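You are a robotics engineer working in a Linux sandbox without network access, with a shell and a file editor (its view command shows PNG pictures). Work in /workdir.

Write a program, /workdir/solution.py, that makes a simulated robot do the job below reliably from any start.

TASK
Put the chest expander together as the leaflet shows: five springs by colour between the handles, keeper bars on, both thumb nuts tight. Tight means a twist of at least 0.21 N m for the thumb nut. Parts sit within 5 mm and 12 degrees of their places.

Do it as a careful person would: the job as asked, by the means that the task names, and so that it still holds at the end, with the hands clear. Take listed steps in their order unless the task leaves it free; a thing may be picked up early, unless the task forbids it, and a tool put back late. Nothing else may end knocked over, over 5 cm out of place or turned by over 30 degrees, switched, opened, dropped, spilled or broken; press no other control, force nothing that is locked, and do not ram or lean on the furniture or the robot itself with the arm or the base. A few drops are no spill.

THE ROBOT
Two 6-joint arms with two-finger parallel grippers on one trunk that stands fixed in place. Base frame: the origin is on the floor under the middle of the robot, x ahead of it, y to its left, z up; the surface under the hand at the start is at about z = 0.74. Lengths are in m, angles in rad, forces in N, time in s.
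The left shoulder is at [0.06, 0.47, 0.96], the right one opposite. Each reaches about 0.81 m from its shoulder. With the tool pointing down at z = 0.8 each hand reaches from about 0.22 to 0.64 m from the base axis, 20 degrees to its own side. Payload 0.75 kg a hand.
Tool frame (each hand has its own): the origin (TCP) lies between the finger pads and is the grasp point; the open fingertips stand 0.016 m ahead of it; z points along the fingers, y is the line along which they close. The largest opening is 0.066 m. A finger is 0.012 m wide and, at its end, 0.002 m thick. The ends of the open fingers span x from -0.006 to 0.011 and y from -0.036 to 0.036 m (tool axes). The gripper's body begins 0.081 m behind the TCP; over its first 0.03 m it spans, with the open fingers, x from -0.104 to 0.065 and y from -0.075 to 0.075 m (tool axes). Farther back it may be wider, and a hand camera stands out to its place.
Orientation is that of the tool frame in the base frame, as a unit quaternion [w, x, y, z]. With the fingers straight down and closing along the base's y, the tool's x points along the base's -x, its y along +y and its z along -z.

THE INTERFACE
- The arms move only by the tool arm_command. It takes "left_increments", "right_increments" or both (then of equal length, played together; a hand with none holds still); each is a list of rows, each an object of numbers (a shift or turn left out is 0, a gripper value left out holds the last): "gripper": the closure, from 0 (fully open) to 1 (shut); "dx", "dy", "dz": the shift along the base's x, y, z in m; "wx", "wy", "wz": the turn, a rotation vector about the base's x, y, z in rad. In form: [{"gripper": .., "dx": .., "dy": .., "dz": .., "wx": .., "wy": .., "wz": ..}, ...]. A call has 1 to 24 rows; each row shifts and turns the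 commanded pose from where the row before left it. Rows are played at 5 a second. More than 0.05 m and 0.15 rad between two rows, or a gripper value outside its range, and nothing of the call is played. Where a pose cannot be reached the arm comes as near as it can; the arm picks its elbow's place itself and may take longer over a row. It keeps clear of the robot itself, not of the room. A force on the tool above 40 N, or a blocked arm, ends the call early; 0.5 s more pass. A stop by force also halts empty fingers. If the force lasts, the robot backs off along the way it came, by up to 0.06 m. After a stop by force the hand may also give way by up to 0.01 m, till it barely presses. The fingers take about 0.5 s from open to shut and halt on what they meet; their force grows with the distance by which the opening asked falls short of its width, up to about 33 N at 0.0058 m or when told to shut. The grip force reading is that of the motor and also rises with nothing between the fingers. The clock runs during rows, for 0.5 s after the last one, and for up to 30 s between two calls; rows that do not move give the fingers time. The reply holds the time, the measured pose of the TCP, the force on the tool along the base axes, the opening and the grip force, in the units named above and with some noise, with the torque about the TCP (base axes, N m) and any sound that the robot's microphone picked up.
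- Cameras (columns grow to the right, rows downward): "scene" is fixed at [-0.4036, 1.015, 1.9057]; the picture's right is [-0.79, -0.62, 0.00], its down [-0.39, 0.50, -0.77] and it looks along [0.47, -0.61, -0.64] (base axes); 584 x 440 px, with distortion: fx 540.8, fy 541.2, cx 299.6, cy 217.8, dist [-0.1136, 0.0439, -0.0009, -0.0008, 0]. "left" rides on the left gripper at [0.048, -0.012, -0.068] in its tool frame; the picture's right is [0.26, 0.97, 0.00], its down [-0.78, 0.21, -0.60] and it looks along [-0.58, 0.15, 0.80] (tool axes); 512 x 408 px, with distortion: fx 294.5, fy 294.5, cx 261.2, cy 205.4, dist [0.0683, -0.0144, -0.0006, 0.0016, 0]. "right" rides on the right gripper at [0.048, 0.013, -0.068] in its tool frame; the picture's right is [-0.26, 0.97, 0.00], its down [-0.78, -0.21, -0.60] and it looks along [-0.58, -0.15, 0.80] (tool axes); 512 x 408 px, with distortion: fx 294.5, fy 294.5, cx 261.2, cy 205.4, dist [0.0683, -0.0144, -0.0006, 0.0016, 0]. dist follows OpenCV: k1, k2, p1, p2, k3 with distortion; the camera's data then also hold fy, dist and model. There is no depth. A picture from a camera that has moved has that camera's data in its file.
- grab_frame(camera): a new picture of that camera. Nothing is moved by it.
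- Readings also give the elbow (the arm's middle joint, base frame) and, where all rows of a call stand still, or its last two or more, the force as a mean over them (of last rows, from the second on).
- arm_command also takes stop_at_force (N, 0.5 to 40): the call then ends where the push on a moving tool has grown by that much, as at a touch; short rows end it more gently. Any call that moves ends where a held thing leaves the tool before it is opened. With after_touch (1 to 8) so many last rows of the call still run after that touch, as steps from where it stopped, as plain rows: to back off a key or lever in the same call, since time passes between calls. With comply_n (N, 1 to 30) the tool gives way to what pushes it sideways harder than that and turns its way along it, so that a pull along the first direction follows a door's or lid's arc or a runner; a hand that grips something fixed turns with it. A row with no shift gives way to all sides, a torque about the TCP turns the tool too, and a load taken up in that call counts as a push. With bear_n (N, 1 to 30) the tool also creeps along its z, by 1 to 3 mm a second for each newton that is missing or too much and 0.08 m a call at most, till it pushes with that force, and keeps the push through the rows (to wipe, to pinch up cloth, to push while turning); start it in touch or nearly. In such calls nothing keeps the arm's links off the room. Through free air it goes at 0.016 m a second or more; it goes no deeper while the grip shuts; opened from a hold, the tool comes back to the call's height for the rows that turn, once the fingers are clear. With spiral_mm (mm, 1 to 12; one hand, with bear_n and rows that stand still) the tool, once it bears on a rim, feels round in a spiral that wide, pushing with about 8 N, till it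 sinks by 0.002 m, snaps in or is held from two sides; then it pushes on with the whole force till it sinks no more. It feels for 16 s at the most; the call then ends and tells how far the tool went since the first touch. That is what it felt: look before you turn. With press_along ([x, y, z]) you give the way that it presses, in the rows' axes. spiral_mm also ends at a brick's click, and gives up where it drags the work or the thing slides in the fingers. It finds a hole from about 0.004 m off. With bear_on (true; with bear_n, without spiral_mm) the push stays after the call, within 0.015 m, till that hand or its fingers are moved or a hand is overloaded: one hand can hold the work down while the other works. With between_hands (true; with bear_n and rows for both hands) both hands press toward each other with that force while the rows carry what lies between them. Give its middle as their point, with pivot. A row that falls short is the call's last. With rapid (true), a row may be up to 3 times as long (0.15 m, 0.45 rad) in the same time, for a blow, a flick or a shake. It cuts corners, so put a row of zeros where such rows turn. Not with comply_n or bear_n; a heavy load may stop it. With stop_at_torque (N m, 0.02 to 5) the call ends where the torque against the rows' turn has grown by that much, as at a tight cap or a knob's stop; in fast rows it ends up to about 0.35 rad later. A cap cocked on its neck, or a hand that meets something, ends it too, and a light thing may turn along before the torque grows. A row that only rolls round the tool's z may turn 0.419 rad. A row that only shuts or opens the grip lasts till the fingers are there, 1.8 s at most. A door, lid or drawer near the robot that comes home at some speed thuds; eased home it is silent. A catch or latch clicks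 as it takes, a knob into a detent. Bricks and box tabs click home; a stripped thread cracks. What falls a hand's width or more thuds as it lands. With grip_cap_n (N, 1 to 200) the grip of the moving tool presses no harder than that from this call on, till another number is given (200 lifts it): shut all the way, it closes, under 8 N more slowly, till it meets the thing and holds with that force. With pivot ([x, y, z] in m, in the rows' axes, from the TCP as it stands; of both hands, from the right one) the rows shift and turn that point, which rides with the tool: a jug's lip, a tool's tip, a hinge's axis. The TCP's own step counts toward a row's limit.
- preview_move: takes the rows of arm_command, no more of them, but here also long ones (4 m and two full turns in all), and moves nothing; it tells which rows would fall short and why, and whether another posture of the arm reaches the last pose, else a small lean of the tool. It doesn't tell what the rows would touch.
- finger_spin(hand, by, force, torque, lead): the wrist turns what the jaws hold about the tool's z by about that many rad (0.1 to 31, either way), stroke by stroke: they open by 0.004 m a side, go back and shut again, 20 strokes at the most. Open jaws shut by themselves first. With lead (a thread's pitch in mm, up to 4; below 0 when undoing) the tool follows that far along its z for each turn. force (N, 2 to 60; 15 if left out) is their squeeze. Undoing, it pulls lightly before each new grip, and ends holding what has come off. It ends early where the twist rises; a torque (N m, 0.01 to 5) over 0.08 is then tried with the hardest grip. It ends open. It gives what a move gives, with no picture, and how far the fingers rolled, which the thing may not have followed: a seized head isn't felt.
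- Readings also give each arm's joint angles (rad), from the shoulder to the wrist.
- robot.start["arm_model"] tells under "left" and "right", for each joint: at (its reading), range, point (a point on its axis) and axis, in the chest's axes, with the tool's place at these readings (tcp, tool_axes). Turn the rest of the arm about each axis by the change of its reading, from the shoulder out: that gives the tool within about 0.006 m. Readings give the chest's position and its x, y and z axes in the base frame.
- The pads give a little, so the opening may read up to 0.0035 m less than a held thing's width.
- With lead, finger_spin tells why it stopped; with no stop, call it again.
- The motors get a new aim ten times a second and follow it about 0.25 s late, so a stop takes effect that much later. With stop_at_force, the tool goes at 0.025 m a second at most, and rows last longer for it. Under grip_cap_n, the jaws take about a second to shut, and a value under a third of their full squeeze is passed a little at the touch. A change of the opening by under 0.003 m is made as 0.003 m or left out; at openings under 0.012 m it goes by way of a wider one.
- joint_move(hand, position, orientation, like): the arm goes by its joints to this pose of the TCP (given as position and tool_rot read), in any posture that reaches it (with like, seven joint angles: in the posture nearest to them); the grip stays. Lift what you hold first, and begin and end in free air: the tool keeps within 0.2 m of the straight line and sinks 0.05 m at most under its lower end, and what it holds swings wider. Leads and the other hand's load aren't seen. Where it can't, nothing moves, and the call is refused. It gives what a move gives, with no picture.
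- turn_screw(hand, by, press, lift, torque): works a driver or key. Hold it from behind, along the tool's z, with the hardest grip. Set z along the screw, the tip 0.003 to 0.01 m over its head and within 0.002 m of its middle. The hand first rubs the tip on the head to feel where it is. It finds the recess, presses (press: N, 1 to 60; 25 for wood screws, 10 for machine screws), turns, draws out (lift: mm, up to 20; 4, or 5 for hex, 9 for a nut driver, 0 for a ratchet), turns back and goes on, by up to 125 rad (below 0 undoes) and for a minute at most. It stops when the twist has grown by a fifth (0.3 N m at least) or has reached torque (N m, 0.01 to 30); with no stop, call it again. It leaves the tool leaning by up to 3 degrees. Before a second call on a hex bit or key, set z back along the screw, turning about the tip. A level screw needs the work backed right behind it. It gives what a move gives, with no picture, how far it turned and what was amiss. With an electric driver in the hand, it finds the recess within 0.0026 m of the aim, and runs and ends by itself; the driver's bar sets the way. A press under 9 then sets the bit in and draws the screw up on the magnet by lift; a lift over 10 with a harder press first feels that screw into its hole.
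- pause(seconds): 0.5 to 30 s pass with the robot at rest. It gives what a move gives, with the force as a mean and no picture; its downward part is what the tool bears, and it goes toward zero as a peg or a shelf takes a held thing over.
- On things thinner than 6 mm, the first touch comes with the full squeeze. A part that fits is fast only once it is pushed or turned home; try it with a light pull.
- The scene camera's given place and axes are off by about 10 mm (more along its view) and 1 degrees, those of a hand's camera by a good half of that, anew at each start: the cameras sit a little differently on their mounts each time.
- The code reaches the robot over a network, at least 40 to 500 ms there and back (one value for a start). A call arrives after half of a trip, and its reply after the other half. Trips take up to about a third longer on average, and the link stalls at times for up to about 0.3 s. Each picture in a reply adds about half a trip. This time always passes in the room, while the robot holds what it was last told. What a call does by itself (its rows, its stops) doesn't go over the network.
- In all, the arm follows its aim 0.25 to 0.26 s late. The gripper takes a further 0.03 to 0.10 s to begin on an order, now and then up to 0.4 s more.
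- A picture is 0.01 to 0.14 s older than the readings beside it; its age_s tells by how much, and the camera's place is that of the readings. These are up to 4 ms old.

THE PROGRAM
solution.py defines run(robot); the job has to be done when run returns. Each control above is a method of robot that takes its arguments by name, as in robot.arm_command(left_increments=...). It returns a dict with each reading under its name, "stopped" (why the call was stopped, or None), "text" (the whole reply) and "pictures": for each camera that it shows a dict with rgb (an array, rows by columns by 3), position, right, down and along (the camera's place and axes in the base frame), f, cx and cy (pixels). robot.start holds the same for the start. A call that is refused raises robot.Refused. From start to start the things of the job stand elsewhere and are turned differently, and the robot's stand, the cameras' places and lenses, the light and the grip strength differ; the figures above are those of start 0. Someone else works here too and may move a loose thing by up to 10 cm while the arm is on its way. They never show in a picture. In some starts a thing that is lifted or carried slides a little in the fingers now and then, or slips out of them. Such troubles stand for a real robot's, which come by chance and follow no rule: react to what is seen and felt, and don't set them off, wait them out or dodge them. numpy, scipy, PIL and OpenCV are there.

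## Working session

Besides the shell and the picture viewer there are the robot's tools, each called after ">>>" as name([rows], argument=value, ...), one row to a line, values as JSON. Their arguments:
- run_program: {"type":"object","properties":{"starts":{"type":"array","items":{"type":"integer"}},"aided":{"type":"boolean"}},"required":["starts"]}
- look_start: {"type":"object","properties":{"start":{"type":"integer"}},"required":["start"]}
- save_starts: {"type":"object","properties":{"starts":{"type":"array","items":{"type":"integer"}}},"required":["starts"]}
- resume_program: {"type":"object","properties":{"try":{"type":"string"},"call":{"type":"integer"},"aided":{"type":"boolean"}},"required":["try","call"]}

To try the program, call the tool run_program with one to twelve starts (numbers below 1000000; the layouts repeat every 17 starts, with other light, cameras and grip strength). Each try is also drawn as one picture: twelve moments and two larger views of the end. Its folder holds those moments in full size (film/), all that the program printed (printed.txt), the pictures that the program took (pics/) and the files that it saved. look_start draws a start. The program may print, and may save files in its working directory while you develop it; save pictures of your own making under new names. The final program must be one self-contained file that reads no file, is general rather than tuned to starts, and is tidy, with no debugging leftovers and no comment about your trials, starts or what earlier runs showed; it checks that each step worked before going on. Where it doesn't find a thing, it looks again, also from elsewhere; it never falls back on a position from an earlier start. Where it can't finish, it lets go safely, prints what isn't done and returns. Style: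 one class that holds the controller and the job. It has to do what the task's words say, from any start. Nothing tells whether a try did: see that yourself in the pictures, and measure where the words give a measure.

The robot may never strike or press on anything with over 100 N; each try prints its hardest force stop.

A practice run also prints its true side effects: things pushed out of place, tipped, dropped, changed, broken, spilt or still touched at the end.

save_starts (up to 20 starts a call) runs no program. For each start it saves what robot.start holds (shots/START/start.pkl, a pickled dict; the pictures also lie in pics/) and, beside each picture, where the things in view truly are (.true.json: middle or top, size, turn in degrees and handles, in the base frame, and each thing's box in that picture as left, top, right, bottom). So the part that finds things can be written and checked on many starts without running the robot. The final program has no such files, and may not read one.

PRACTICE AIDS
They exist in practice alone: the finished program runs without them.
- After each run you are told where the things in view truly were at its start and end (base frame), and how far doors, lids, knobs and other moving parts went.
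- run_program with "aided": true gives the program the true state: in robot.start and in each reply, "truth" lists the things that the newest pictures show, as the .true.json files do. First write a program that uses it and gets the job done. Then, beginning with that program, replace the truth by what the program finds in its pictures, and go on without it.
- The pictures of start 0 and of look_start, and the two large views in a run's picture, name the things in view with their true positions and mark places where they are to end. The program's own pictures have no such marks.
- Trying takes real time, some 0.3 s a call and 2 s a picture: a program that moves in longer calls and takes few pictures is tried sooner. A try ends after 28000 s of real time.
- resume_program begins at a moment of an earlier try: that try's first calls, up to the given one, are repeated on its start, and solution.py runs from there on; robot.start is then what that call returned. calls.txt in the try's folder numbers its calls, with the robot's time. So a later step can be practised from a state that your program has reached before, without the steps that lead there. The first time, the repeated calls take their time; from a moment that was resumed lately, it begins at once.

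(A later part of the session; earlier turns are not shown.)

```bash
cd /workdir/src; wc -l *.py; cat a_geom.py b_filter.py
```

```text
   475 a_geom.py
   329 b_filter.py
   164 c_motion.py
    80 d_survey.py
   218 e_handle.py
   381 f_job.py
    11 x1.py
    12 x2.py
    17 x3.py
     6 x4.py
     7 x5.py
    38 x6.py
    36 x7.py
    17 x8.py
    92 z_dev.py
  1883 total
"""Assembles the chest expander: two handles, five springs, two keeper bars, two thumb nuts.

The hand cameras fit edge models of the parts. One Kalman filter holds the poses of all parts
together with the errors of both arms, so every picture also calibrates the arm that took it.
Lengths are in metres and angles in radians; the part drawings are in millimetres.
"""
import itertools
from functools import partial
from types import SimpleNamespace

import cv2
import numpy as np
from scipy.spatial import ConvexHull
from scipy.spatial.transform import Rotation

TABLE = 0.74                        # height of the table top
BOARD = 0.008                       # thickness of the two boards
JOINTS = [0, 1, 3, 4, 5, 6]         # the readings that belong to real joints
SENSES = 8                          # edge directions that are told apart
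# hue and its spread in degrees, least and greatest saturation
HUES = {"orange": (27, 7, 0.45, 1.1), "yellow": (45, 9, 0.45, 1.1), "blue": (218, 18, 0.4, 1.1),
        "red": (2, 11, 0.45, 1.1), "beige": (40, 20, 0.1, 0.45)}
TINTS = list(HUES) + ["dark", "light"]
TIP = np.array([0.004, 0, 0.016])   # the middle between the fingertips in the tool frame
EYES = np.array([(-0.12, 0, 0), (0.12, 0, 0)])          # of a spring
HOLES = np.array([(0, -0.03, 0), (0, 0.03, 0)])         # points that steer a keeper bar
WHOLE = SimpleNamespace(low=np.array([-0.218, -0.072, 0]), high=np.array([0.218, 0.072, 0]))     # the expander
MAP_CORNER, MAP_SIZE, MAP_PITCH = np.array([0.1, -0.9]), (200, 450), 0.004     # the map of the table


# ---------------------------------------------------------------------------------- geometry

def turn(vector):
    return Rotation.from_rotvec(vector).as_matrix()


def frame(position=(0, 0, 0), rotation=(0, 0, 0)):
    """A 4 x 4 pose from a position and a rotation vector or matrix."""
    pose = np.eye(4)
    pose[:3, :3] = rotation if np.ndim(rotation) == 2 else turn(np.array(rotation, float))
    pose[:3, 3] = position
    return pose


def flat(x, y, z, yaw=0.0):
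    return frame((x, y, z), (0, 0, yaw))


def inverse(pose):
    return frame(-pose[:3, :3].T @ pose[:3, 3], pose[:3, :3].T)


def carry(pose, points):
    return np.asarray(points) @ pose[:3, :3].T + pose[:3, 3]


def step(six):
    return frame(six[:3], six[3:])


def twist(pose):
    return np.r_[pose[:3, 3], Rotation.from_matrix(pose[:3, :3]).as_rotvec()]


def adjoint(pose):
    """Carries a small twist (shift, turn) out of the given frame."""
    rotation = pose[:3, :3]
    return np.block([[rotation, np.cross(pose[:3, 3], rotation.T).T], [np.zeros((3, 3)), rotation]])


def yaw_of(pose):
    return np.arctan2(pose[1, 0], pose[0, 0])


def wrap(angle, period=2 * np.pi):
    return (angle + period / 2) % period - period / 2


def spread(*sigmas):
    return np.diag(np.square(sigmas))


# ------------------------------------------------------------------------------- part models

def box(xs, ys, zs, bevel=0.0):
    ranges = np.array([xs, ys, zs], float)
    inner = ranges + [bevel, -bevel]
    return np.array([corner for k in range(3) for corner in itertools.product(
        *[ranges[i] if i == k else inner[i] for i in range(3)])])


def lathe(axis, centre, profile, sides=24):
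    """Rings about a coordinate axis, given as (place along it, radius)."""
    angle = np.arange(sides) * 2 * np.pi / sides
    rings = [np.c_[np.full(sides, at), radius * np.cos(angle), radius * np.sin(angle)] for at, radius in profile]
    return np.roll(np.vstack(rings), axis, axis=1) + centre


def shape(solids, rims=(), tints=(), length=None, spacing=1.5, crease=60):
    """Samples the edges of convex solids and the rims of holes; tints are coloured spots on top."""
    edges, planes, up = [], [], np.array([0, 0, 1.0])
    for corners in solids:
        corners = np.unique(corners, axis=0) * 1e-3
        hull = ConvexHull(corners)
        normals = hull.equations[:, :3]
        planes.append(np.unique(hull.equations.round(6), axis=0))
        for i, k in np.argwhere(hull.neighbors > np.arange(len(normals))[:, None]):
            first, second = normals[i], normals[hull.neighbors[i, k]]
            if first @ second < 0.9998:
                edges.append((*corners[np.delete(hull.simplices[i], k)], first, second, first + second,
                              first @ second < np.cos(np.radians(crease))))
    for ring in rims:
        ring = ring * 1e-3
        edges += [(a, b, up, up, ring.mean(0) - a, True) for a, b in zip(ring, np.roll(ring, 1, axis=0))]
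    samples = []
    for a, b, *rest in edges:
        count = max(1, round(np.linalg.norm(b - a) * 1e3 / spacing))
        samples += [(a + (b - a) * (k + 0.5) / count, (b - a) / count, *rest) for k in range(count)]
    points, runs, first, second, outward, sharp = map(np.array, zip(*samples))
    weights = np.ones(len(points))
    if length is not None:
        weights[np.abs(runs[:, length]) < 0.95 * np.linalg.norm(runs, axis=1)] = 2.5
    spots = [(*spot, TINTS.index(tint)) for tint, places in tints for spot in places]
    spots = np.array(spots, float).reshape(-1, 4)
    return SimpleNamespace(points=points, runs=runs, first=first, second=second, outward=outward, sharp=sharp,
                           weights=weights, trust=weights, planes=planes, spots=spots[:, :3] * 1e-3, tints=spots[:, 3].astype(int),
                           low=points.min(0), high=points.max(0))


def handle_shape(barred=False):
    """Origin under the stud, x toward the springs, y along the bar; with or without its keeper bar."""
    solids = [box((-11.6, 11.6), (-71.7, 71.7), (0, 10), 0.8),
              lathe(1, (-85.15, 0, 13.25), [(-60.9, 10.5), (-35, 12.55), (0, 12.87), (35, 12.55), (60.9, 10.5)]),
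              lathe(2, (0, 0, 0), [(10, 2.9), (32, 2.9), (33, 2.1)], 16)]
    if barred:
        solids.append(box((-10, 10), (-70, 70), (12.5, 21.5)))
    else:
        solids += [lathe(2, (0, y, 0), [(10, 2.6), (20.3, 2.6), (21.8, 1.7)], 16) for y in (-56, -28, 28, 56)]
    holes = [lathe(2, (0, y, 0), [(21.5, 3.32)], 16) for y in (-56, -28, 28, 56) if barred]
    for side in (1, -1):
        solids.append(lathe(1, (-85.15, 0, 13.25), [(side * 60.9, 12.73), (side * 71, 12.73)]))
        solids.append(np.array([(x, side * y, z) for y in (61.4, 70.6)
                                for x, z in ((-10.6, 0.5), (-10.6, 9.67), (-77, 22.35), (-77, 1))]))
    dark = [(-7, y, 10.1) for y in range(-60, 61, 20)] + [(x, y, 9 - x / 5) for x in (-30, -60) for y in (-66, 66)]
    light = [(x, y, 21.5) for x in (-5, 5) for y in range(-42, 43, 28) if barred]
    orange = [(-85, y, 26.2) for y in range(-50, 51, 10)]
    model = shape(solids, holes, [("orange", orange), ("dark", dark), ("light", light)])
    if barred:
        model.trust = np.where((model.points[:, 2] > 0.012) & (model.points[:, 0] > -0.0102), 0.15, 1)     # it has play
    return model


def spring_shape(colour):
    """Origin in the middle, x along the spring, the eyes level."""
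    solids, rims = [lathe(0, (0, 0, 0), [(-35, 7.5), (35, 7.5)])], []
    for end in (1, -1):
        solids += [lathe(0, (0, 0, 0), [(end * 35, 6.43), (end * 96.35, 6.43), (end * 103.4, 2.6)]),
                   lathe(2, (end * 120, 0, 0), [(-1.25, 8), (1.25, 8)]),
                   box(sorted((end * 103.4, end * 112.6)), (-3.1, 3.1), (-1.25, 1.25))]
        rims.append(lathe(2, (end * 120, 0, 0), [(1.25, 4.2)], 16))
    model = shape(solids, rims, [(colour, [(x, 0, 7.5) for x in range(-30, 31, 6)])], length=0)
    x, y, z = np.abs(model.points.T) * 1e3
    model.weights[(x > 35.1) & (x < 103.5)] = 0.15                          # the ribbed coils have no clear outline
    model.weights[(x > 103.5) & (model.points[:, 2] < 1e-3)] = 0            # only the eyes' upper faces stand out
    model.weights[(x > 103.3) & (x < 113) & (y < 3)] = 0                    # no seams where the solids meet
    model.weights[(x > 34.9) & (x < 35.1) & (np.hypot(y, z) < 7)] = 0
    return model


def keeper_shape():
    """Origin under the middle hole, y along the bar."""
    holes = [lathe(2, (0, y, 0), [(9, 3.32)], 16) for y in range(-56, 57, 28)]
    light = [(x, y, 9) for x in (-5, 5) for y in range(-42, 43, 28)]
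    return shape([box((-10, 10), (-70, 70), (0, 9))], holes, [("light", light)], length=1)


def nut_shape():
    """Origin under the collar."""
    return shape([lathe(2, (0, 0, 0), [(4.8, 13.64), (14.8, 13.64)], 36)], [lathe(2, (0, 0, 0), [(14.8, 2.96)], 16)],
                 [("yellow", lathe(2, (0, 0, 0), [(14.8, 9)], 8))])


def board_shape(tint, rails):
    """Origin under the middle, x along the long side."""
    bare = [(x, y, 8) for x in (-80, -40, 0, 40, 80) for y in (-63, -21, 21, 63)]
    if not rails:
        bare = [(x, y, 8) for x in (-138, -70, 0, 70, 138) for y in (-98, 0, 98) if abs(x) > 100 or y]
    solids = [box((-145, 145), (-105, 105), (0, 8))] + [box((x - 6, x + 6), (-99, 99), (7, 18)) for x in rails]
    model = shape(solids, tints=[(tint, bare)], spacing=3)
    model.weights *= np.isin(np.round(model.points[:, 2] * 1e3, 2), (8, 18))        # only the upper edges stand out
    return model


def finger_solids(width):
    """The tapering ends of both fingers in the tool frame."""
    section = [(8.87, 0, 1.7, 16), (-1.12, 0, 1.7, 16), (16.3, 3.83, 18.7, -22), (-28.7, 7.66, 35.7, -60)]
    return [np.array([(x, side * (width * 500 + y), z) for x, *ys, z in section for y in ys]) for side in (1, -1)]


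def finger_shape(width):
    """Only the outline that stands out against the background."""
    dark = [(x, side * (width * 500 + y), z) for side in (1, -1) for x, y, z in ((4, 0, 12), (12, 4, 0), (-4, 1, 4))]
    model = shape(finger_solids(width), tints=[("dark", dark)], crease=179)
    x, y, z = model.points.T
    inner = (x < -0.002) & (np.abs(y) < width / 2 + 0.006) & (z > -0.04)
    model.weights *= (z > -0.016) | inner
    return model


def hand_shape(width):
    """All of a gripper that may hide something."""
    sections = ((-14, 16, 3.5, 19, -19), (-22, 29, 5, 27, -33), (-30, 34, 7, 34, -50), (-40, 34, 9, 42, -80))
    roots = [np.array([(x, side * (width * 500 + y), z) for *xy, z in sections for x in xy[:2] for y in xy[2:]])
             for side in (1, -1)]
    return shape(finger_solids(width) + roots + [box((-104, 65), (-75, 75), (-200, -81))], spacing=50)


def hidden(model, eye, points, grow=-1.5e-4):
    """Which points the model hides from the eye; all in the model's frame."""
    hit = np.zeros(len(points), bool)
    for planes in model.planes:
        room = grow - planes[:, :3] @ eye - planes[:, 3]
        rate = (points - eye) @ planes[:, :3].T
        share = room / np.where(np.abs(rate) < 1e-12, 1e-12, rate)
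        hit |= np.where(rate < 0, share, 0).max(1) < np.minimum(np.where(rate >= 0, share, 1).min(1), 1)
    return hit


def outline(model, eye):
    """The samples on the silhouette and on the creases that face the eye."""
    sight = eye - model.points
    first, second = (model.first * sight).sum(1) > 0, (model.second * sight).sum(1) > 0
    return np.flatnonzero(((first != second) | (first & model.sharp)) & (model.weights > 0))


# ---------------------------------------------------------------------------------- pictures

def prepare(image, valid):
    """The gradients of a picture and its cues: one map for each edge direction and each tint."""
    smooth = cv2.GaussianBlur(image, (0, 0), 0.7)
    gx, gy = cv2.Scharr(smooth, -1, 1, 0) / 32, cv2.Scharr(smooth, -1, 0, 1) / 32
    xx, xy, yy = (np.einsum("ijk,ijk->ij", a, b) for a, b in ((gx, gx), (gx, gy), (gy, gy)))
    energy = xx + yy + 1e-6
    grain = float(np.sqrt(np.median(energy[valid]))) if valid.any() else 1.0
    strength = energy / (energy + (5 + 2 * grain) ** 2)
    cos, sin = (xx - yy) / energy, 2 * xy / energy
    cues = [strength * np.maximum(cos * float(np.cos(a)) + sin * float(np.sin(a)), 0) ** 2
            for a in np.arange(SENSES) * 2 * np.pi / SENSES]
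    hue, saturation, value = cv2.split(cv2.cvtColor(smooth.clip(0, 255) / 255, cv2.COLOR_RGB2HSV))
    glare = np.clip((value - 0.95) / 0.04, 0, 1)                            # overexposure shifts and pales a colour
    for middle, width, least, most in HUES.values():
        band = np.clip(np.minimum(saturation - least + 0.1 * glare, most - saturation) / 0.1 + 0.5, 0, 1)
        off = wrap(hue - middle, 360) / (width + 8 * glare)
        cues.append(np.exp(-0.5 * off ** 2) * band * np.clip(value / 0.1 - 2, 0, 1))
    cues += [np.clip((0.42 - value) / 0.1, 0, 1), np.clip(np.minimum(value - 0.25, 0.5 - saturation) / 0.1, 0, 1)]
    return SimpleNamespace(image=image, valid=valid, gx=gx, gy=gy, grain=grain, cues=np.array(cues), blurred={})


def blurred_cues(view, sigma):
    """The cues, widened so that a near miss still scores; what is out of sight counts little."""
    if sigma not in view.blurred:
        maps = np.array([cv2.GaussianBlur(cue, (0, 0), sigma) for cue in view.cues * view.valid])
        maps[:SENSES] = np.minimum(maps[:SENSES] * max(1.0, 0.7 * sigma), 1)
        maps[:, ~view.valid] = 0.25
        view.blurred[sigma] = maps
    return view.blurred[sigma]


def project(view, points):
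    return points[..., :2] / np.maximum(points[..., 2:], 1e-3) * view.lens[0, 0] + view.lens[:2, 2]


def pixels(view, points):
    """Rows and columns of points in the camera's frame, kept within the picture."""
    places = np.rint(project(view, points)).astype(int).clip(0, np.array(view.valid.shape[::-1]) - 1)
    return places[..., 1], places[..., 0]


def image_edges(view, model, pose, chosen):
    """Camera points, pixel places, pixel normals and pixel lengths of the chosen samples."""
    points = carry(pose, model.points[chosen])
    places = project(view, points)
    runs = project(view, points + model.runs[chosen] @ pose[:3, :3].T) - places
    lengths = np.linalg.norm(runs, axis=1) + 1e-9
    return points, places, np.c_[-runs[:, 1], runs[:, 0]] / lengths[:, None], lengths


def sense_of(normals):
    return np.rint(np.arctan2(normals[:, 1], normals[:, 0]) / np.pi * SENSES).astype(int) % SENSES


def edge_rates(view, pose, points, normals):
    """Pixels that each edge moves along its normal for a small twist of the model."""
    depth = points[:, 2]
    rates = np.c_[normals, -(normals * points[:, :2]).sum(1) / depth] * (view.lens[0, 0] / depth)[:, None]
    rates = rates @ pose[:3, :3]
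    return np.c_[rates, np.cross(carry(inverse(pose), points), rates)]


def nearest_edges(view, places, normals, reach):
    """Offset and strength of the likeliest edge along each normal."""
    along = np.arange(-reach - 1, reach + 1.01, 0.5)
    grid = (places[:, None] + along[None, :, None] * normals[:, None]).astype(np.float32)
    gx, gy = (cv2.remap(g, grid[..., 0], grid[..., 1], cv2.INTER_CUBIC) for g in (view.gx, view.gy))
< truncated lines 322-545 >
...stortRectifyMap(true_lens, np.array(picture["dist"], float), None, arm.lens,
                                               picture["rgb"].shape[1::-1], cv2.CV_32FC1)
        return arm

    def new_part(self, name, model, period, height, rim):
        """period: the turn after which it looks alike; height: its usual place over the table; rim: of its outline."""
        return SimpleNamespace(at=self.new_state([0.0] * 6), name=name, kind=name.split()[-1], model=model,
                               period=period, height=height, rim=rim, home=None, pose=None, holder=None, missing=False)

    def tool(self, arm):
        """Where the tool truly is."""
        return frame(arm.shift) @ chain(arm, arm.joints + arm.offsets + arm.play)[0]

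    def tool_rates(self, arm):
        rates = np.zeros((6, len(self.doubt)))
        twists = adjoint(frame(arm.shift)) @ chain(arm, arm.joints + arm.offsets + arm.play)[1]
        rates[:, arm.at_offsets], rates[:, arm.at_play], rates[:3, arm.at_shift] = twists, twists, np.eye(3)
        return rates

    def camera(self, arm):
        return self.tool(arm) @ arm.mount

    def place(self, part):
        """Where a part is in the room; part.pose is in the tool's frame while a hand holds it."""
        return self.tool(part.holder) @ part.pose if part.holder else part.pose

    def place_rates(self, part):
        rates = self.tool_rates(part.holder) if part.holder else np.zeros((6, len(self.doubt)))
        if part.at:
            rates[:, part.at] = adjoint(self.place(part))
        return rates

    def in_camera(self, arm, part):
        """The part's pose in an arm's camera, and how that changes with the state."""
        camera, place, rates = self.camera(arm), self.place(part), self.tool_rates(arm)
        rates[:, arm.at_mount] = adjoint(camera)
        return inverse(camera) @ place, adjoint(inverse(place)) @ (self.place_rates(part) - rates)

    def correct(self, change):
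        for arm in self.arms:
            arm.offsets, arm.play = arm.offsets + change[arm.at_offsets], arm.play + change[arm.at_play]
            arm.shift, arm.mount = arm.shift + change[arm.at_shift], arm.mount @ step(change[arm.at_mount])
        for part in self.parts:
            if part.pose is not None:
                part.pose = part.pose @ step(change[part.at])

    def fuse(self, expect, measured, info, pull=0.0):
        """Updates the filter with a measured pose; expect() gives the filter's own idea of it, with rates."""
        total = np.zeros(len(self.doubt))
        for _ in range(3):
            expected, rates = expect()
            gain = self.doubt @ rates.T @ np.linalg.inv(np.eye(6) + info @ rates @ self.doubt @ rates.T)
            change = gain @ (info @ (twist(inverse(expected) @ measured) + rates @ total) + pull)
            self.correct(change - total)
            total = change
        self.doubt = self.doubt - gain @ info @ rates @ self.doubt
        self.doubt = (self.doubt + self.doubt.T) / 2

    def absorb(self, reply):
        """Takes in the readings of a reply. A joint that has moved has a new slack."""
        self.reply = reply
        for arm in self.arms:
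            joints = np.array(reply[arm.name + "_joint angles"])[JOINTS]
            travel = np.abs(joints - arm.joints)
            arm.joints, arm.width = joints, reply[arm.name + "_grip_width"]
            kept = np.exp(-travel / 0.03)
            arm.play = arm.play * kept
            self.doubt[arm.at_play] *= kept[:, None]
            self.doubt[:, arm.at_play] *= kept
            self.doubt[arm.at_play, arm.at_play] += np.diag((1 - kept ** 2) * self.PLAY ** 2)
            self.doubt[arm.at_offsets, arm.at_offsets] += np.eye(6) * 0.001 ** 2 * travel.max()
        return reply

    @staticmethod
    def shaken(part, shift, rise):
        """The doubt of a part whose rim may have gone so far sideways and so far up or down."""
        radius = (part.model.high - part.model.low).max() / 2
        roll = min(shift * 50, 0.4) if part.kind == "spring" else rise / radius
        return spread(shift, shift, rise, roll, rise / radius, min(shift / radius, 0.4))

    @staticmethod
    def slid(part, amount):
        """The doubt of a held part that may have slid along the pads or turned between them."""
        lever = adjoint(inverse(part.pose) @ frame(TIP))
        most = [1, 0.0005, 1, 1 if part.holder.hold.round else 0.008, 1, 0.015]
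        return lever @ spread(*np.minimum(amount * np.array([0.001, 0.0004, 0.001, 0.03, 0.03, 0.012]), most)) @ lever.T

    def shake(self, parts, shift, rise=0.0):
        for part in parts:
            self.doubt[part.at, part.at] += self.shaken(part, shift, rise)

    def forget(self, part, pose, doubt=0.0):
        """Gives a part a new pose that owes nothing to what was known of it."""
        self.doubt[part.at], self.doubt[:, part.at] = 0, 0
        self.doubt[part.at, part.at], part.pose, part.holder = doubt, pose, None

    def hand_over(self, part, holder):
        """From now on the part moves with the holder's tool, or with nothing."""
        place, rates = self.place(part), self.place_rates(part)
        part.holder, part.pose = holder, inverse(self.tool(holder)) @ place if holder else place
        change = np.eye(len(self.doubt))
        change[part.at] = adjoint(inverse(place)) @ (rates - (self.tool_rates(holder) if holder else 0))
        self.doubt = change @ self.doubt @ change.T

    # ---------------------------------------------------------------------------------- seeing

    def develop(self, arm, picture):
        """Undistorts a picture, finds the fingers in it and masks them."""
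        image = cv2.remap(picture["rgb"].astype(np.float32), *arm.grid, cv2.INTER_CUBIC, None, cv2.BORDER_REPLICATE)
        (xs, ys), (rows, columns) = arm.grid, image.shape[:2]
        valid = (xs > 3) & (xs < columns - 4) & (ys > 2) & (ys < rows - 3)
        valid[[0, -1]], valid[:, [0, -1]] = False, False
        view = prepare(image, valid)
        view.arm, view.lens, view.fits, view.things = arm, arm.lens, {}, []
        if arm.width > 0.06 and np.trace(self.doubt[arm.at_mount, arm.at_mount][:3, :3]) > 0.0005 ** 2:
            fingers = SimpleNamespace(name="fingers", model=finger_shape(arm.width), pose=np.eye(4), holder=arm, at=None)
            view.things = [(fingers.model, inverse(arm.mount))]
            fit = self.fit(view, fingers, 0.0)
            if fit and fit.support > 0.7:
                self.fuse(lambda: self.in_camera(arm, fingers), fit.pose, fit.info, fit.pull)
        xs, ys = np.meshgrid(np.arange(1.5, columns, 4), np.arange(1.5, rows, 4))
        rays = np.c_[xs.ravel(), ys.ravel(), np.ones(xs.size)] @ np.linalg.inv(arm.lens).T
        hand = hand_shape(arm.width)
        hand.planes.pop()
        covered = hidden(hand, arm.mount[:3, 3], carry(arm.mount, rays), 8e-4).reshape(xs.shape)
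        view.valid = valid & (cv2.resize(covered.astype(np.float32), (columns, rows)) < 0.3)
        view.blurred = {}
        return view

    def stage(self, view):
        """Lists everything that may hide a part, posed in the camera's frame."""
        other = self.other(view.arm)
        things = [(part.model, self.place(part)) for part in self.parts if part.pose is not None]
        back = inverse(self.camera(view.arm))
        view.things = [(model, back @ pose) for model, pose in things + [(hand_shape(other.width), self.tool(other))]]

    def other(self, arm):
        return self.right if arm is self.left else self.left

    @staticmethod
    def in_sight(view, points, things):
        """Which points of the camera's frame are in the picture and not behind one of the things."""
        clear = (points[:, 2] > 0.02) & view.valid[pixels(view, points)]
        for model, pose in things:
            middle, radius = carry(pose, (model.low + model.high) / 2), np.linalg.norm(model.high - model.low) / 2
            nearest = points * np.clip(points @ middle / np.square(points).sum(1), 0, 1)[:, None]
            near = np.flatnonzero(clear & (np.linalg.norm(nearest - middle, axis=1) < radius + 0.005))
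            if len(near):
                back = inverse(pose)
                clear[near] = ~hidden(model, back[:3, 3], carry(back, points[near]))
        return clear

    def fit(self, view, part, extra, narrow=None):
        """Looks for a part about where it is expected, with some extra doubt. None if too little of it is in sight."""
        model = part.model
        expected, rates = self.in_camera(view.arm, part)
        doubt = rates @ self.doubt @ rates.T + extra
        if narrow is not None:
            doubt = np.linalg.solve(np.eye(6) + doubt @ narrow, doubt)
        others = [(m, p) for m, p in view.things if m is not model or np.abs(p - expected).max() > 1e-6]

        def visible(pose):
            chosen = outline(model, inverse(pose)[:3, 3])
            clear = self.in_sight(view, carry(pose, np.vstack([model.points[chosen], model.spots + (0, 0, 5e-4)])),
                                  others + [(model, pose)])
            chosen, spots = chosen[clear[:len(chosen)]], np.flatnonzero(clear[len(chosen):])
            return (chosen, spots) if image_edges(view, model, pose, chosen)[3].sum() > 50 else None

        samples = visible(expected)
        pose = samples and search(view, model, expected, doubt, *samples, self.random)
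        for _ in range(2):
            samples = samples and visible(pose)
            if not samples:
                return None
            fit = refine(view, model, pose, expected, doubt, samples[0])
            pose = fit.pose
        spots = samples[1]
        cues = view.cues[(SENSES + model.tints[spots], *pixels(view, carry(pose, model.spots[spots])))]
        fit.tint = (cues.sum() + 1) / (len(cues) + 1)
        fit.share = len(samples[0]) / len(outline(model, inverse(pose)[:3, 3]))
        return fit

    def unrest(self, part):
        """Four doubts for a part: it has stayed put, or has moved a little, somewhat or much."""
        if part.holder:
            return [self.slid(part, amount) for amount in (0, 0.5, 1.5, 5)]
        return [self.shaken(part, shift, 0 if part.kind in ("handle", "board") else rise)
                for shift, rise in ((0, 0), (0.0015, 0.0003), (0.004, 0.003), (0.015, 0.004))]

    def track(self, view, part, wanted):
        """Follows a known part into a picture. A wanted one is sought further off, too."""
        levels, best = self.unrest(part), None
        self.stage(view)
        for level in range(4 if wanted else 2):
            fit = self.fit(view, part, levels[level])
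            if fit and fit.share > 0.6 and fit.support < 0.45:
                part.missing = True
            if fit and fit.tint > 0.35 and not self.taken(view, part, fit) and (
                    not best or fit.support > best.support + 0.05):
                best = fit
            if best and best.support > (0.85 if wanted and not level else 0.78):
                break
            if level and not part.holder and (not fit or fit.share < 0.2):
                break
        if not best or best.support < (0.63 if wanted else 0.72):
            return
        expected, rates = self.in_camera(view.arm, part)
        lead = best.info @ twist(inverse(expected) @ best.pose) + best.pull

        def evidence(level):
            doubt = rates @ self.doubt @ rates.T + levels[level]
            blend = np.eye(6) + doubt @ best.info
            return lead @ np.linalg.solve(blend, doubt @ lead) / 2 - np.linalg.slogdet(blend)[1] / 2 - 3 * level

        best.level = max(range(len(levels)), key=evidence)
        if wanted or best.level < 2:
            self.doubt[part.at, part.at] += levels[best.level]
            self.accept(view, part, best)

    def accept(self, view, part, fit):
        self.fuse(lambda: self.in_camera(view.arm, part), fit.pose, fit.info, fit.pull)
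        view.fits[id(part)], part.missing = fit, False

    def detect(self, view, part):
        """Seeks a part of unknown place all over the table in a picture."""
        corner, pitch = np.array([0.15, view.arm.side * 0.28 - 0.5]), 0.0015
        height = TABLE + part.height
        above = prepare(*from_above(view, self.camera(view.arm), height + part.rim, corner, (440, 668), pitch))
        scores, headings = match(blurred_cues(above, 2.5)[:, ::2, ::2], part.model, part.period, 2 * pitch)
        rows, columns = np.nonzero((scores == cv2.dilate(scores, np.ones((9, 9)))) & above.valid[::2, ::2])
        doubt = spread(0.2, 0.2, 0.005, 0.4 if part in self.springs else 0.025, 0.025, 1.0)
        if part in self.boards:
            doubt = spread(0.2, 0.2, 0.0003, 0.001, 0.001, 1.0)
        found = []
        for k in np.argsort(-scores[rows, columns])[:6]:
            row, column = rows[k], columns[k]
            if scores[row, column] < 0.7:
                break
            pose = flat(*corner + 2 * pitch * np.array([column, row]), height, headings[row, column])
            self.forget(part, pose, doubt)
            self.stage(view)
            sight = carry(inverse(pose), self.camera(view.arm)[:3, 3])
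            narrow = spread(0, 0, 0, 0, 0, 1 / 0.06)
            narrow[:3, :3] = (np.eye(3) - np.outer(sight, sight) / (sight @ sight)) / 0.004 ** 2
            fit = self.fit(view, part, 0.0, narrow)
            self.note(view, part, fit, scores[row, column])
            if fit and fit.support > 0.68 and fit.tint > 0.45 and fit.share > 0.5 and not self.taken(view, part, fit):
                found.append((fit.support + scores[row, column], k, pose, fit))
        if not found:
            return self.forget(part, None)
        _, _, pose, fit = max(found)
        self.forget(part, pose, doubt)
        self.accept(view, part, fit)

    def taken(self, view, part, fit):
        """Whether another part of the same kind already lies where this one seems to be."""
        spot = carry(self.camera(view.arm), fit.pose[:3, 3])
        return not part.holder and any(
            np.linalg.norm(other.pose[:3, 3] - spot) < 0.012 for other in self.parts
            if other is not part and other.pose is not None and not other.holder and other.kind == part.kind)

    def study(self, view, wanted=()):
        """Follows the known parts that a picture shows well, then seeks the wanted ones of unknown place."""
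        eye = self.camera(view.arm)[:3, 3]
        unknown = [part for part in wanted if part.pose is None]
        for part in self.parts:
            if part.pose is not None:
                distance = np.linalg.norm(self.place(part)[:3, 3] - eye)
                if part in wanted or (eye[2] > TABLE + 0.25 if part in self.boards else distance < 0.33):
                    self.track(view, part, part in wanted)
        for part in unknown:
            self.detect(view, part)
        return all(id(part) in view.fits for part in wanted[:1])

    def note(self, *args):
        pass
```

```bash
cd /workdir/src; cat c_motion.py d_survey.py
```

```text
    # ---------------------------------------------------------------------------------- moving

    def call(self, control, **arguments):
        reply = self.absorb(getattr(self.robot, control)(**arguments))
        if reply["stopped"]:
            for arm in self.arms:
                arm.aim = arm.joints
        return reply

    def reach(self, arm, goal, elbow=0.5):
        """The joint readings that put the tool truly at the goal, or None if the arm cannot take that pose well."""
        bearing = -np.arctan2(*(goal[:3, 3] - arm.points[1])[1::-1])
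        seed = np.array([arm.side * bearing, 0, 1.2, 0, 1.4, arm.side * (bearing + yaw_of(goal) + np.pi)])
        joints = solve(arm, frame(-arm.shift) @ goal, seed + arm.offsets)
        if joints is None:
            return None
        joints = joints - arm.offsets
        joints[5] = wrap(joints[5])
        inside = (joints > arm.limits[:, 0] + 0.06).all() and (joints < arm.limits[:, 1] - 0.06).all()
        return joints if inside and joints[2] > elbow and abs(joints[3]) < 1.5 and joints[4] > 0.25 else None

    def move(self, arm, goal, pace=1.0, touch=False):
        target = self.reach(arm, goal, elbow=0.3)
        if target is None:
            raise RuntimeError(f"the {arm.name} hand cannot reach {goal[:3, 3].round(2)}")
        self.drive(arm, target - arm.play * np.exp(-np.abs(target - arm.joints) / 0.03), pace, touch)

    def drive(self, arm, target, pace=1.0, touch=False):
        """Takes the tool along a straight line to these joint readings, aiming past each joint's friction."""
        start = arm.joints
        begin, end = chain(arm, start)[0], chain(arm, target)[0]
        span = max(np.linalg.norm(end[:3, 3] - begin[:3, 3]) / 0.04, np.abs(target - start).max() / 0.11)
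        count = int(np.ceil(1.5 * span / pace + 1e-6))
        rows, before, aim = [], start, chain(arm, arm.aim)[0]
        for share in 0.5 - 0.5 * np.cos(np.pi * np.arange(1, count + 1) / count):
            joints = start + share * (target - start)
            on_line = frame((begin + share * (end - begin))[:3, 3], chain(arm, joints)[0][:3, :3])
            straight = solve(arm, on_line, joints)
            joints = straight if straight is not None and straight[2] > 0.3 else joints
            sense = np.sign(joints - before) * (np.abs(joints - start) > 0.001)
            before, arm.aim = joints, joints + arm.bias + arm.band * sense
            rows += self.rows(aim, chain(arm, arm.aim)[0])
            aim = chain(arm, arm.aim)[0]
        for first in range(0, len(rows), 24):
            stopped = self.call("arm_command", **{arm.name + "_increments": rows[first:first + 24]})["stopped"]
            if stopped:
                raise RuntimeError(stopped)
        if not touch:
            error, far = target - arm.joints, np.abs(target - start).max() > 0.1
            arm.bias = arm.bias + error * (0.9 if far else 0.3)
            arm.band = np.clip(arm.band + error * sense * (0.03 if far else 0.15), 0.5 * self.BAND, 1.6 * self.BAND)

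    @staticmethod
    def rows(begin, end):
        change = np.r_[end[:3, 3] - begin[:3, 3], twist(end @ inverse(begin))[3:]]
        count = int(max(np.linalg.norm(change[:3]) / 0.049, np.linalg.norm(change[3:]) / 0.148)) + 1
        return [dict(zip(("dx", "dy", "dz", "wx", "wy", "wz"), map(float, change / count))) for _ in range(count)]

    def miss(self, arm, goal, points=((0, 0, 0.012),)):
        """How far these points of the tool are from where the goal would put them."""
        return carry(self.tool(arm), points) - carry(goal, points)

    def nudge(self, arm, goal, points=((0, 0, 0.012),), touch=False, pace=1.0):
        """A small correction. A heavy joint takes part only if it gains more than its sticking costs."""
        tool, twists = self.tool(arm), self.tool_rates(arm)[:, arm.at_offsets]
        weights = np.array([1, 1, 0.5]) / np.sqrt(len(points))
        rates = np.vstack([(twists[:3] + np.cross(twists[3:].T, point).T) * weights[:, None]
                           for point in carry(tool, points)] + [0.04 * twists[3:]])
        gap = np.r_[(-self.miss(arm, goal, points) * weights).ravel(), 0.04 * twist(goal @ inverse(tool))[3:]]
        options = []
        for heavy in itertools.product((0, 1), repeat=3):
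            used = np.array(heavy + (1, 1, 1))
            change = np.linalg.lstsq(rates * used, gap, rcond=None)[0]
            cost = np.square(gap - rates @ change).sum() + np.square(rates * used * 0.0025).sum()
            options.append((cost, heavy, change))
        self.drive(arm, arm.joints + min(options)[2], pace, touch)

    def settle(self, arm, goal, within, points=((0, 0, 0.012),), height=0.0015, tries=10):
        """Corrects the pose until the points are close enough to their places, or the tool proves to be held up."""
        bias, held_up = arm.bias, 0
        for _ in range(tries):
            miss = self.miss(arm, goal, points)
            if np.linalg.norm(miss[:, :2], axis=1).max() < within and abs(miss[:, 2].mean()) < height:
                return True
            held_up = held_up + 1 if miss[:, 2].mean() > height else 0
            if held_up > 3:
                break
            self.nudge(arm, goal, points)
        arm.bias = bias
        return False

    def roll(self, arm, angle, rate=0.4, still=0, **options):
        """Turns the wrist alone, clockwise as seen from above. Tells why it was stopped, if it was."""
        count = min(int(abs(angle) / rate) + 1, 24)
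        row = dict(zip(("wx", "wy", "wz"), map(float, chain(arm, arm.aim)[0][:3, 2] * angle / count)))
        arm.aim = arm.aim - (0, 0, 0, 0, 0, arm.side * angle)
        rows = [row] * count + [{"dx": 0.0}] * still
        return self.call("arm_command", **{arm.name + "_increments": rows}, **options)["stopped"]

    @staticmethod
    def wound(arm):
        """How far the wrist stands anticlockwise of the middle of its range."""
        return arm.side * arm.joints[5]

    def relax(self, arm):
        """Takes back any push, so that the tool stays where it is when the fingers open."""
        self.drive(arm, arm.joints, touch=True)

    def grip(self, arm, width, **options):
        closure, arm.shut = float(np.clip(1 - width / self.OPEN, 0, 1)), width == 0
        self.call("arm_command", **{arm.name + "_increments": [{"gripper": closure}]}, **options)

    def look(self, arm, *wanted):
        """Takes a picture at rest and learns from it. Tells whether the first wanted part was made out."""
        self.call("pause", seconds=0.5)
        view = self.develop(arm, self.robot.grab_frame(camera=arm.name)["pictures"][arm.name])
        self.view = view
        return self.study(view, wanted)

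    def viewpoint(self, arm, spot, distance, yaw=np.pi, tilts=(0, 0.25, 0.5)):
        """A tool pose within reach from which the camera has the spot above the middle of its picture."""
        for tilt, swing in itertools.product(tilts, (0, 0.4, -0.4, 0.8, -0.8)):
            pose = downward((0, 0, 0), yaw + swing, tilt)
            pose = frame(spot - carry(pose @ arm.mount, distance * np.array([0, -0.28, 0.96]))) @ pose
            if self.reach(arm, pose) is not None:
                return pose
        return None

    def travel(self, arm, goal, pace=1.0):
        """Goes to a pose at a height that clears everything on the table."""
        here = self.tool(arm)
        if np.linalg.norm((goal - here)[:2, 3]) > 0.03 or np.linalg.norm(twist(inverse(here) @ goal)[3:]) > 0.3:
            self.make_room(arm, goal)
            self.rise(arm)
            if goal[2, 3] < self.CLEAR - 0.01:
                self.move(arm, raised(goal, self.CLEAR - goal[2, 3]), pace)
        self.move(arm, goal, pace)

    def make_room(self, arm, goal):
        """Sends the other hand to its side if it is in the way."""
        other = self.other(arm)
        gaps = np.linspace(self.tool(arm)[:2, 3], goal[:2, 3], 9) - self.tool(other)[:2, 3]
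        if np.linalg.norm(gaps, axis=1).min() < 0.235 or (arm.side * gaps[:, 1]).min() < 0.12:
            self.rest(other)

    def release(self, arm):
        """Opens the fingers round something that stays where it is."""
        self.relax(arm)
        for part in self.parts:
            if part.holder is arm:
                self.hand_over(part, None)
        self.grip(arm, 0.048, grip_cap_n=200)

    def rise(self, arm):
        if arm.shut and not arm.part:
            self.release(arm)
        here = self.tool(arm)
        if here[2, 3] < self.CLEAR - 0.01:
            self.move(arm, raised(here, self.CLEAR - here[2, 3]), pace=0.5)

    def rest(self, arm):
        self.rise(arm)
        self.move(arm, downward((0.36, arm.side * 0.45, 1.0), np.pi))

    # ---------------------------------------------------------------------------- the overview

    def survey(self):
        """Finds all parts, calibrates both arms on them and maps the bare table."""
        for arm in self.arms:
            self.grip(arm, self.OPEN)
            self.rest(arm)
        views = []

        def look_from(arm, pose, parts):
            if pose is not None:
                self.travel(arm, pose)
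                self.look(arm, *parts)
                views.append((arm, arm.joints, SimpleNamespace(image=self.view.image, valid=self.view.valid, lens=arm.lens)))

        lots = self.handles + self.keepers + self.nuts, self.springs
        for arm, board, parts in zip(self.arms, self.boards, lots):
            for x, y, z in itertools.product((0.33, 0.42, 0.25), (0.35, 0.25, 0.45), (1.08, 1.0)):
                if board.pose is None:
                    look_from(arm, downward((x, arm.side * y, z), np.pi), [board])
            if board.pose is None:
                raise RuntimeError(f"the {board.name} is not to be seen")
            for x, y, distance, swing in ((0, 0, 0.38, 0), (-0.04, 0.05, 0.3, 0.5), (0.02, 0, 0.3, -0.5),
                                          (-0.05, -0.17, 0.36, 0), (-0.1, -0.3, 0.42, -0.2)):
                spot = board.pose[:3, 3] + (x, arm.side * y, 0)
                look_from(arm, self.viewpoint(arm, spot, distance, np.pi + arm.side * swing), [board] + parts)
        for part in self.parts:
            if part.pose is None:
                self.find(part)
        self.map_table(views)

    def find(self, part):
        """Seeks a part, first about where it was last seen, then over both halves of the table."""
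        spots = [] if part.pose is None else [np.r_[part.pose[:2, 3], TABLE]] * 2
        middle = (self.boards[0].pose[:3, 3] + self.boards[1].pose[:3, 3]) / 2
        side = -1 if part in self.springs else 1
        spots += [middle + (x, half * y, 0) for half in (side, -side) for y in (0.33, 0.13, 0.48) for x in (-0.07, 0.08)]
        for k, spot in enumerate(spots):
            arm = min(self.arms, key=lambda arm: self.distance(arm, spot[:2]))
            pose = self.viewpoint(arm, spot, 0.3, np.pi + (0.35 if k % 2 else -0.35))
            if pose is None:
                continue
            self.travel(arm, pose)
            if part.pose is None or not self.look(arm, part):
                self.forget(part, None)
                self.look(arm, part)
            if part.pose is not None:
                return
        raise RuntimeError(f"a {part.name} is not to be seen")

    @staticmethod
    def footprint(parts, poses=None, margin=0.0):
        """The cells of the map that these parts cover."""
        cells = np.zeros(MAP_SIZE[::-1], np.uint8)
        for part, pose in zip(parts, poses or [part.pose for part in parts]):
            (x0, y0, _), (x1, y1, _) = part.model.low - margin, part.model.high + margin
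            corners = carry(pose, [(x0, y0, 0), (x1, y0, 0), (x1, y1, 0), (x0, y1, 0)])[:, :2]
            cv2.fillConvexPoly(cells, np.rint((corners - MAP_CORNER) / MAP_PITCH).astype(np.int32), 1)
        return cells > 0

    def map_table(self, views):
        """Marks the cells that have the table's own colour, or that only a part or a board covers."""
        covered = self.footprint(self.parts, margin=0.012)
        around = self.footprint(self.boards, margin=0.05) & ~covered
        votes = np.zeros(covered.shape)
        for arm, joints, view in views:
            camera = frame(arm.shift) @ chain(arm, joints + arm.offsets)[0] @ arm.mount
            view.image = cv2.GaussianBlur(view.image, (0, 0), 1.2)
            image, valid = from_above(view, camera, TABLE, MAP_CORNER, MAP_SIZE, MAP_PITCH)
            if (valid & around).sum() > 200:
                ratio = np.log(image.clip(5) / np.median(image[valid & around], axis=0))
                alike = (np.ptp(ratio, axis=2) < 0.17) & (np.abs(ratio.mean(2) + 0.05) < 0.45)
                votes += valid * np.where(alike, 1.5, -1)
        bare = cv2.morphologyEx((votes > 0).astype(np.uint8), cv2.MORPH_OPEN, np.ones((3, 3)))
        count, labels = cv2.connectedComponents(bare)
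        bare = np.isin(labels, [k for k in range(1, count) if (labels[around] == k).sum() > 50])
        hull = np.zeros(bare.shape, np.uint8)
        cv2.fillConvexPoly(hull, cv2.convexHull(np.argwhere(bare | self.footprint(self.boards))[:, ::-1].astype(np.int32)), 1)
        self.table = cv2.morphologyEx((bare | covered).astype(np.uint8), cv2.MORPH_CLOSE, np.ones((5, 5))) & hull > 0
```

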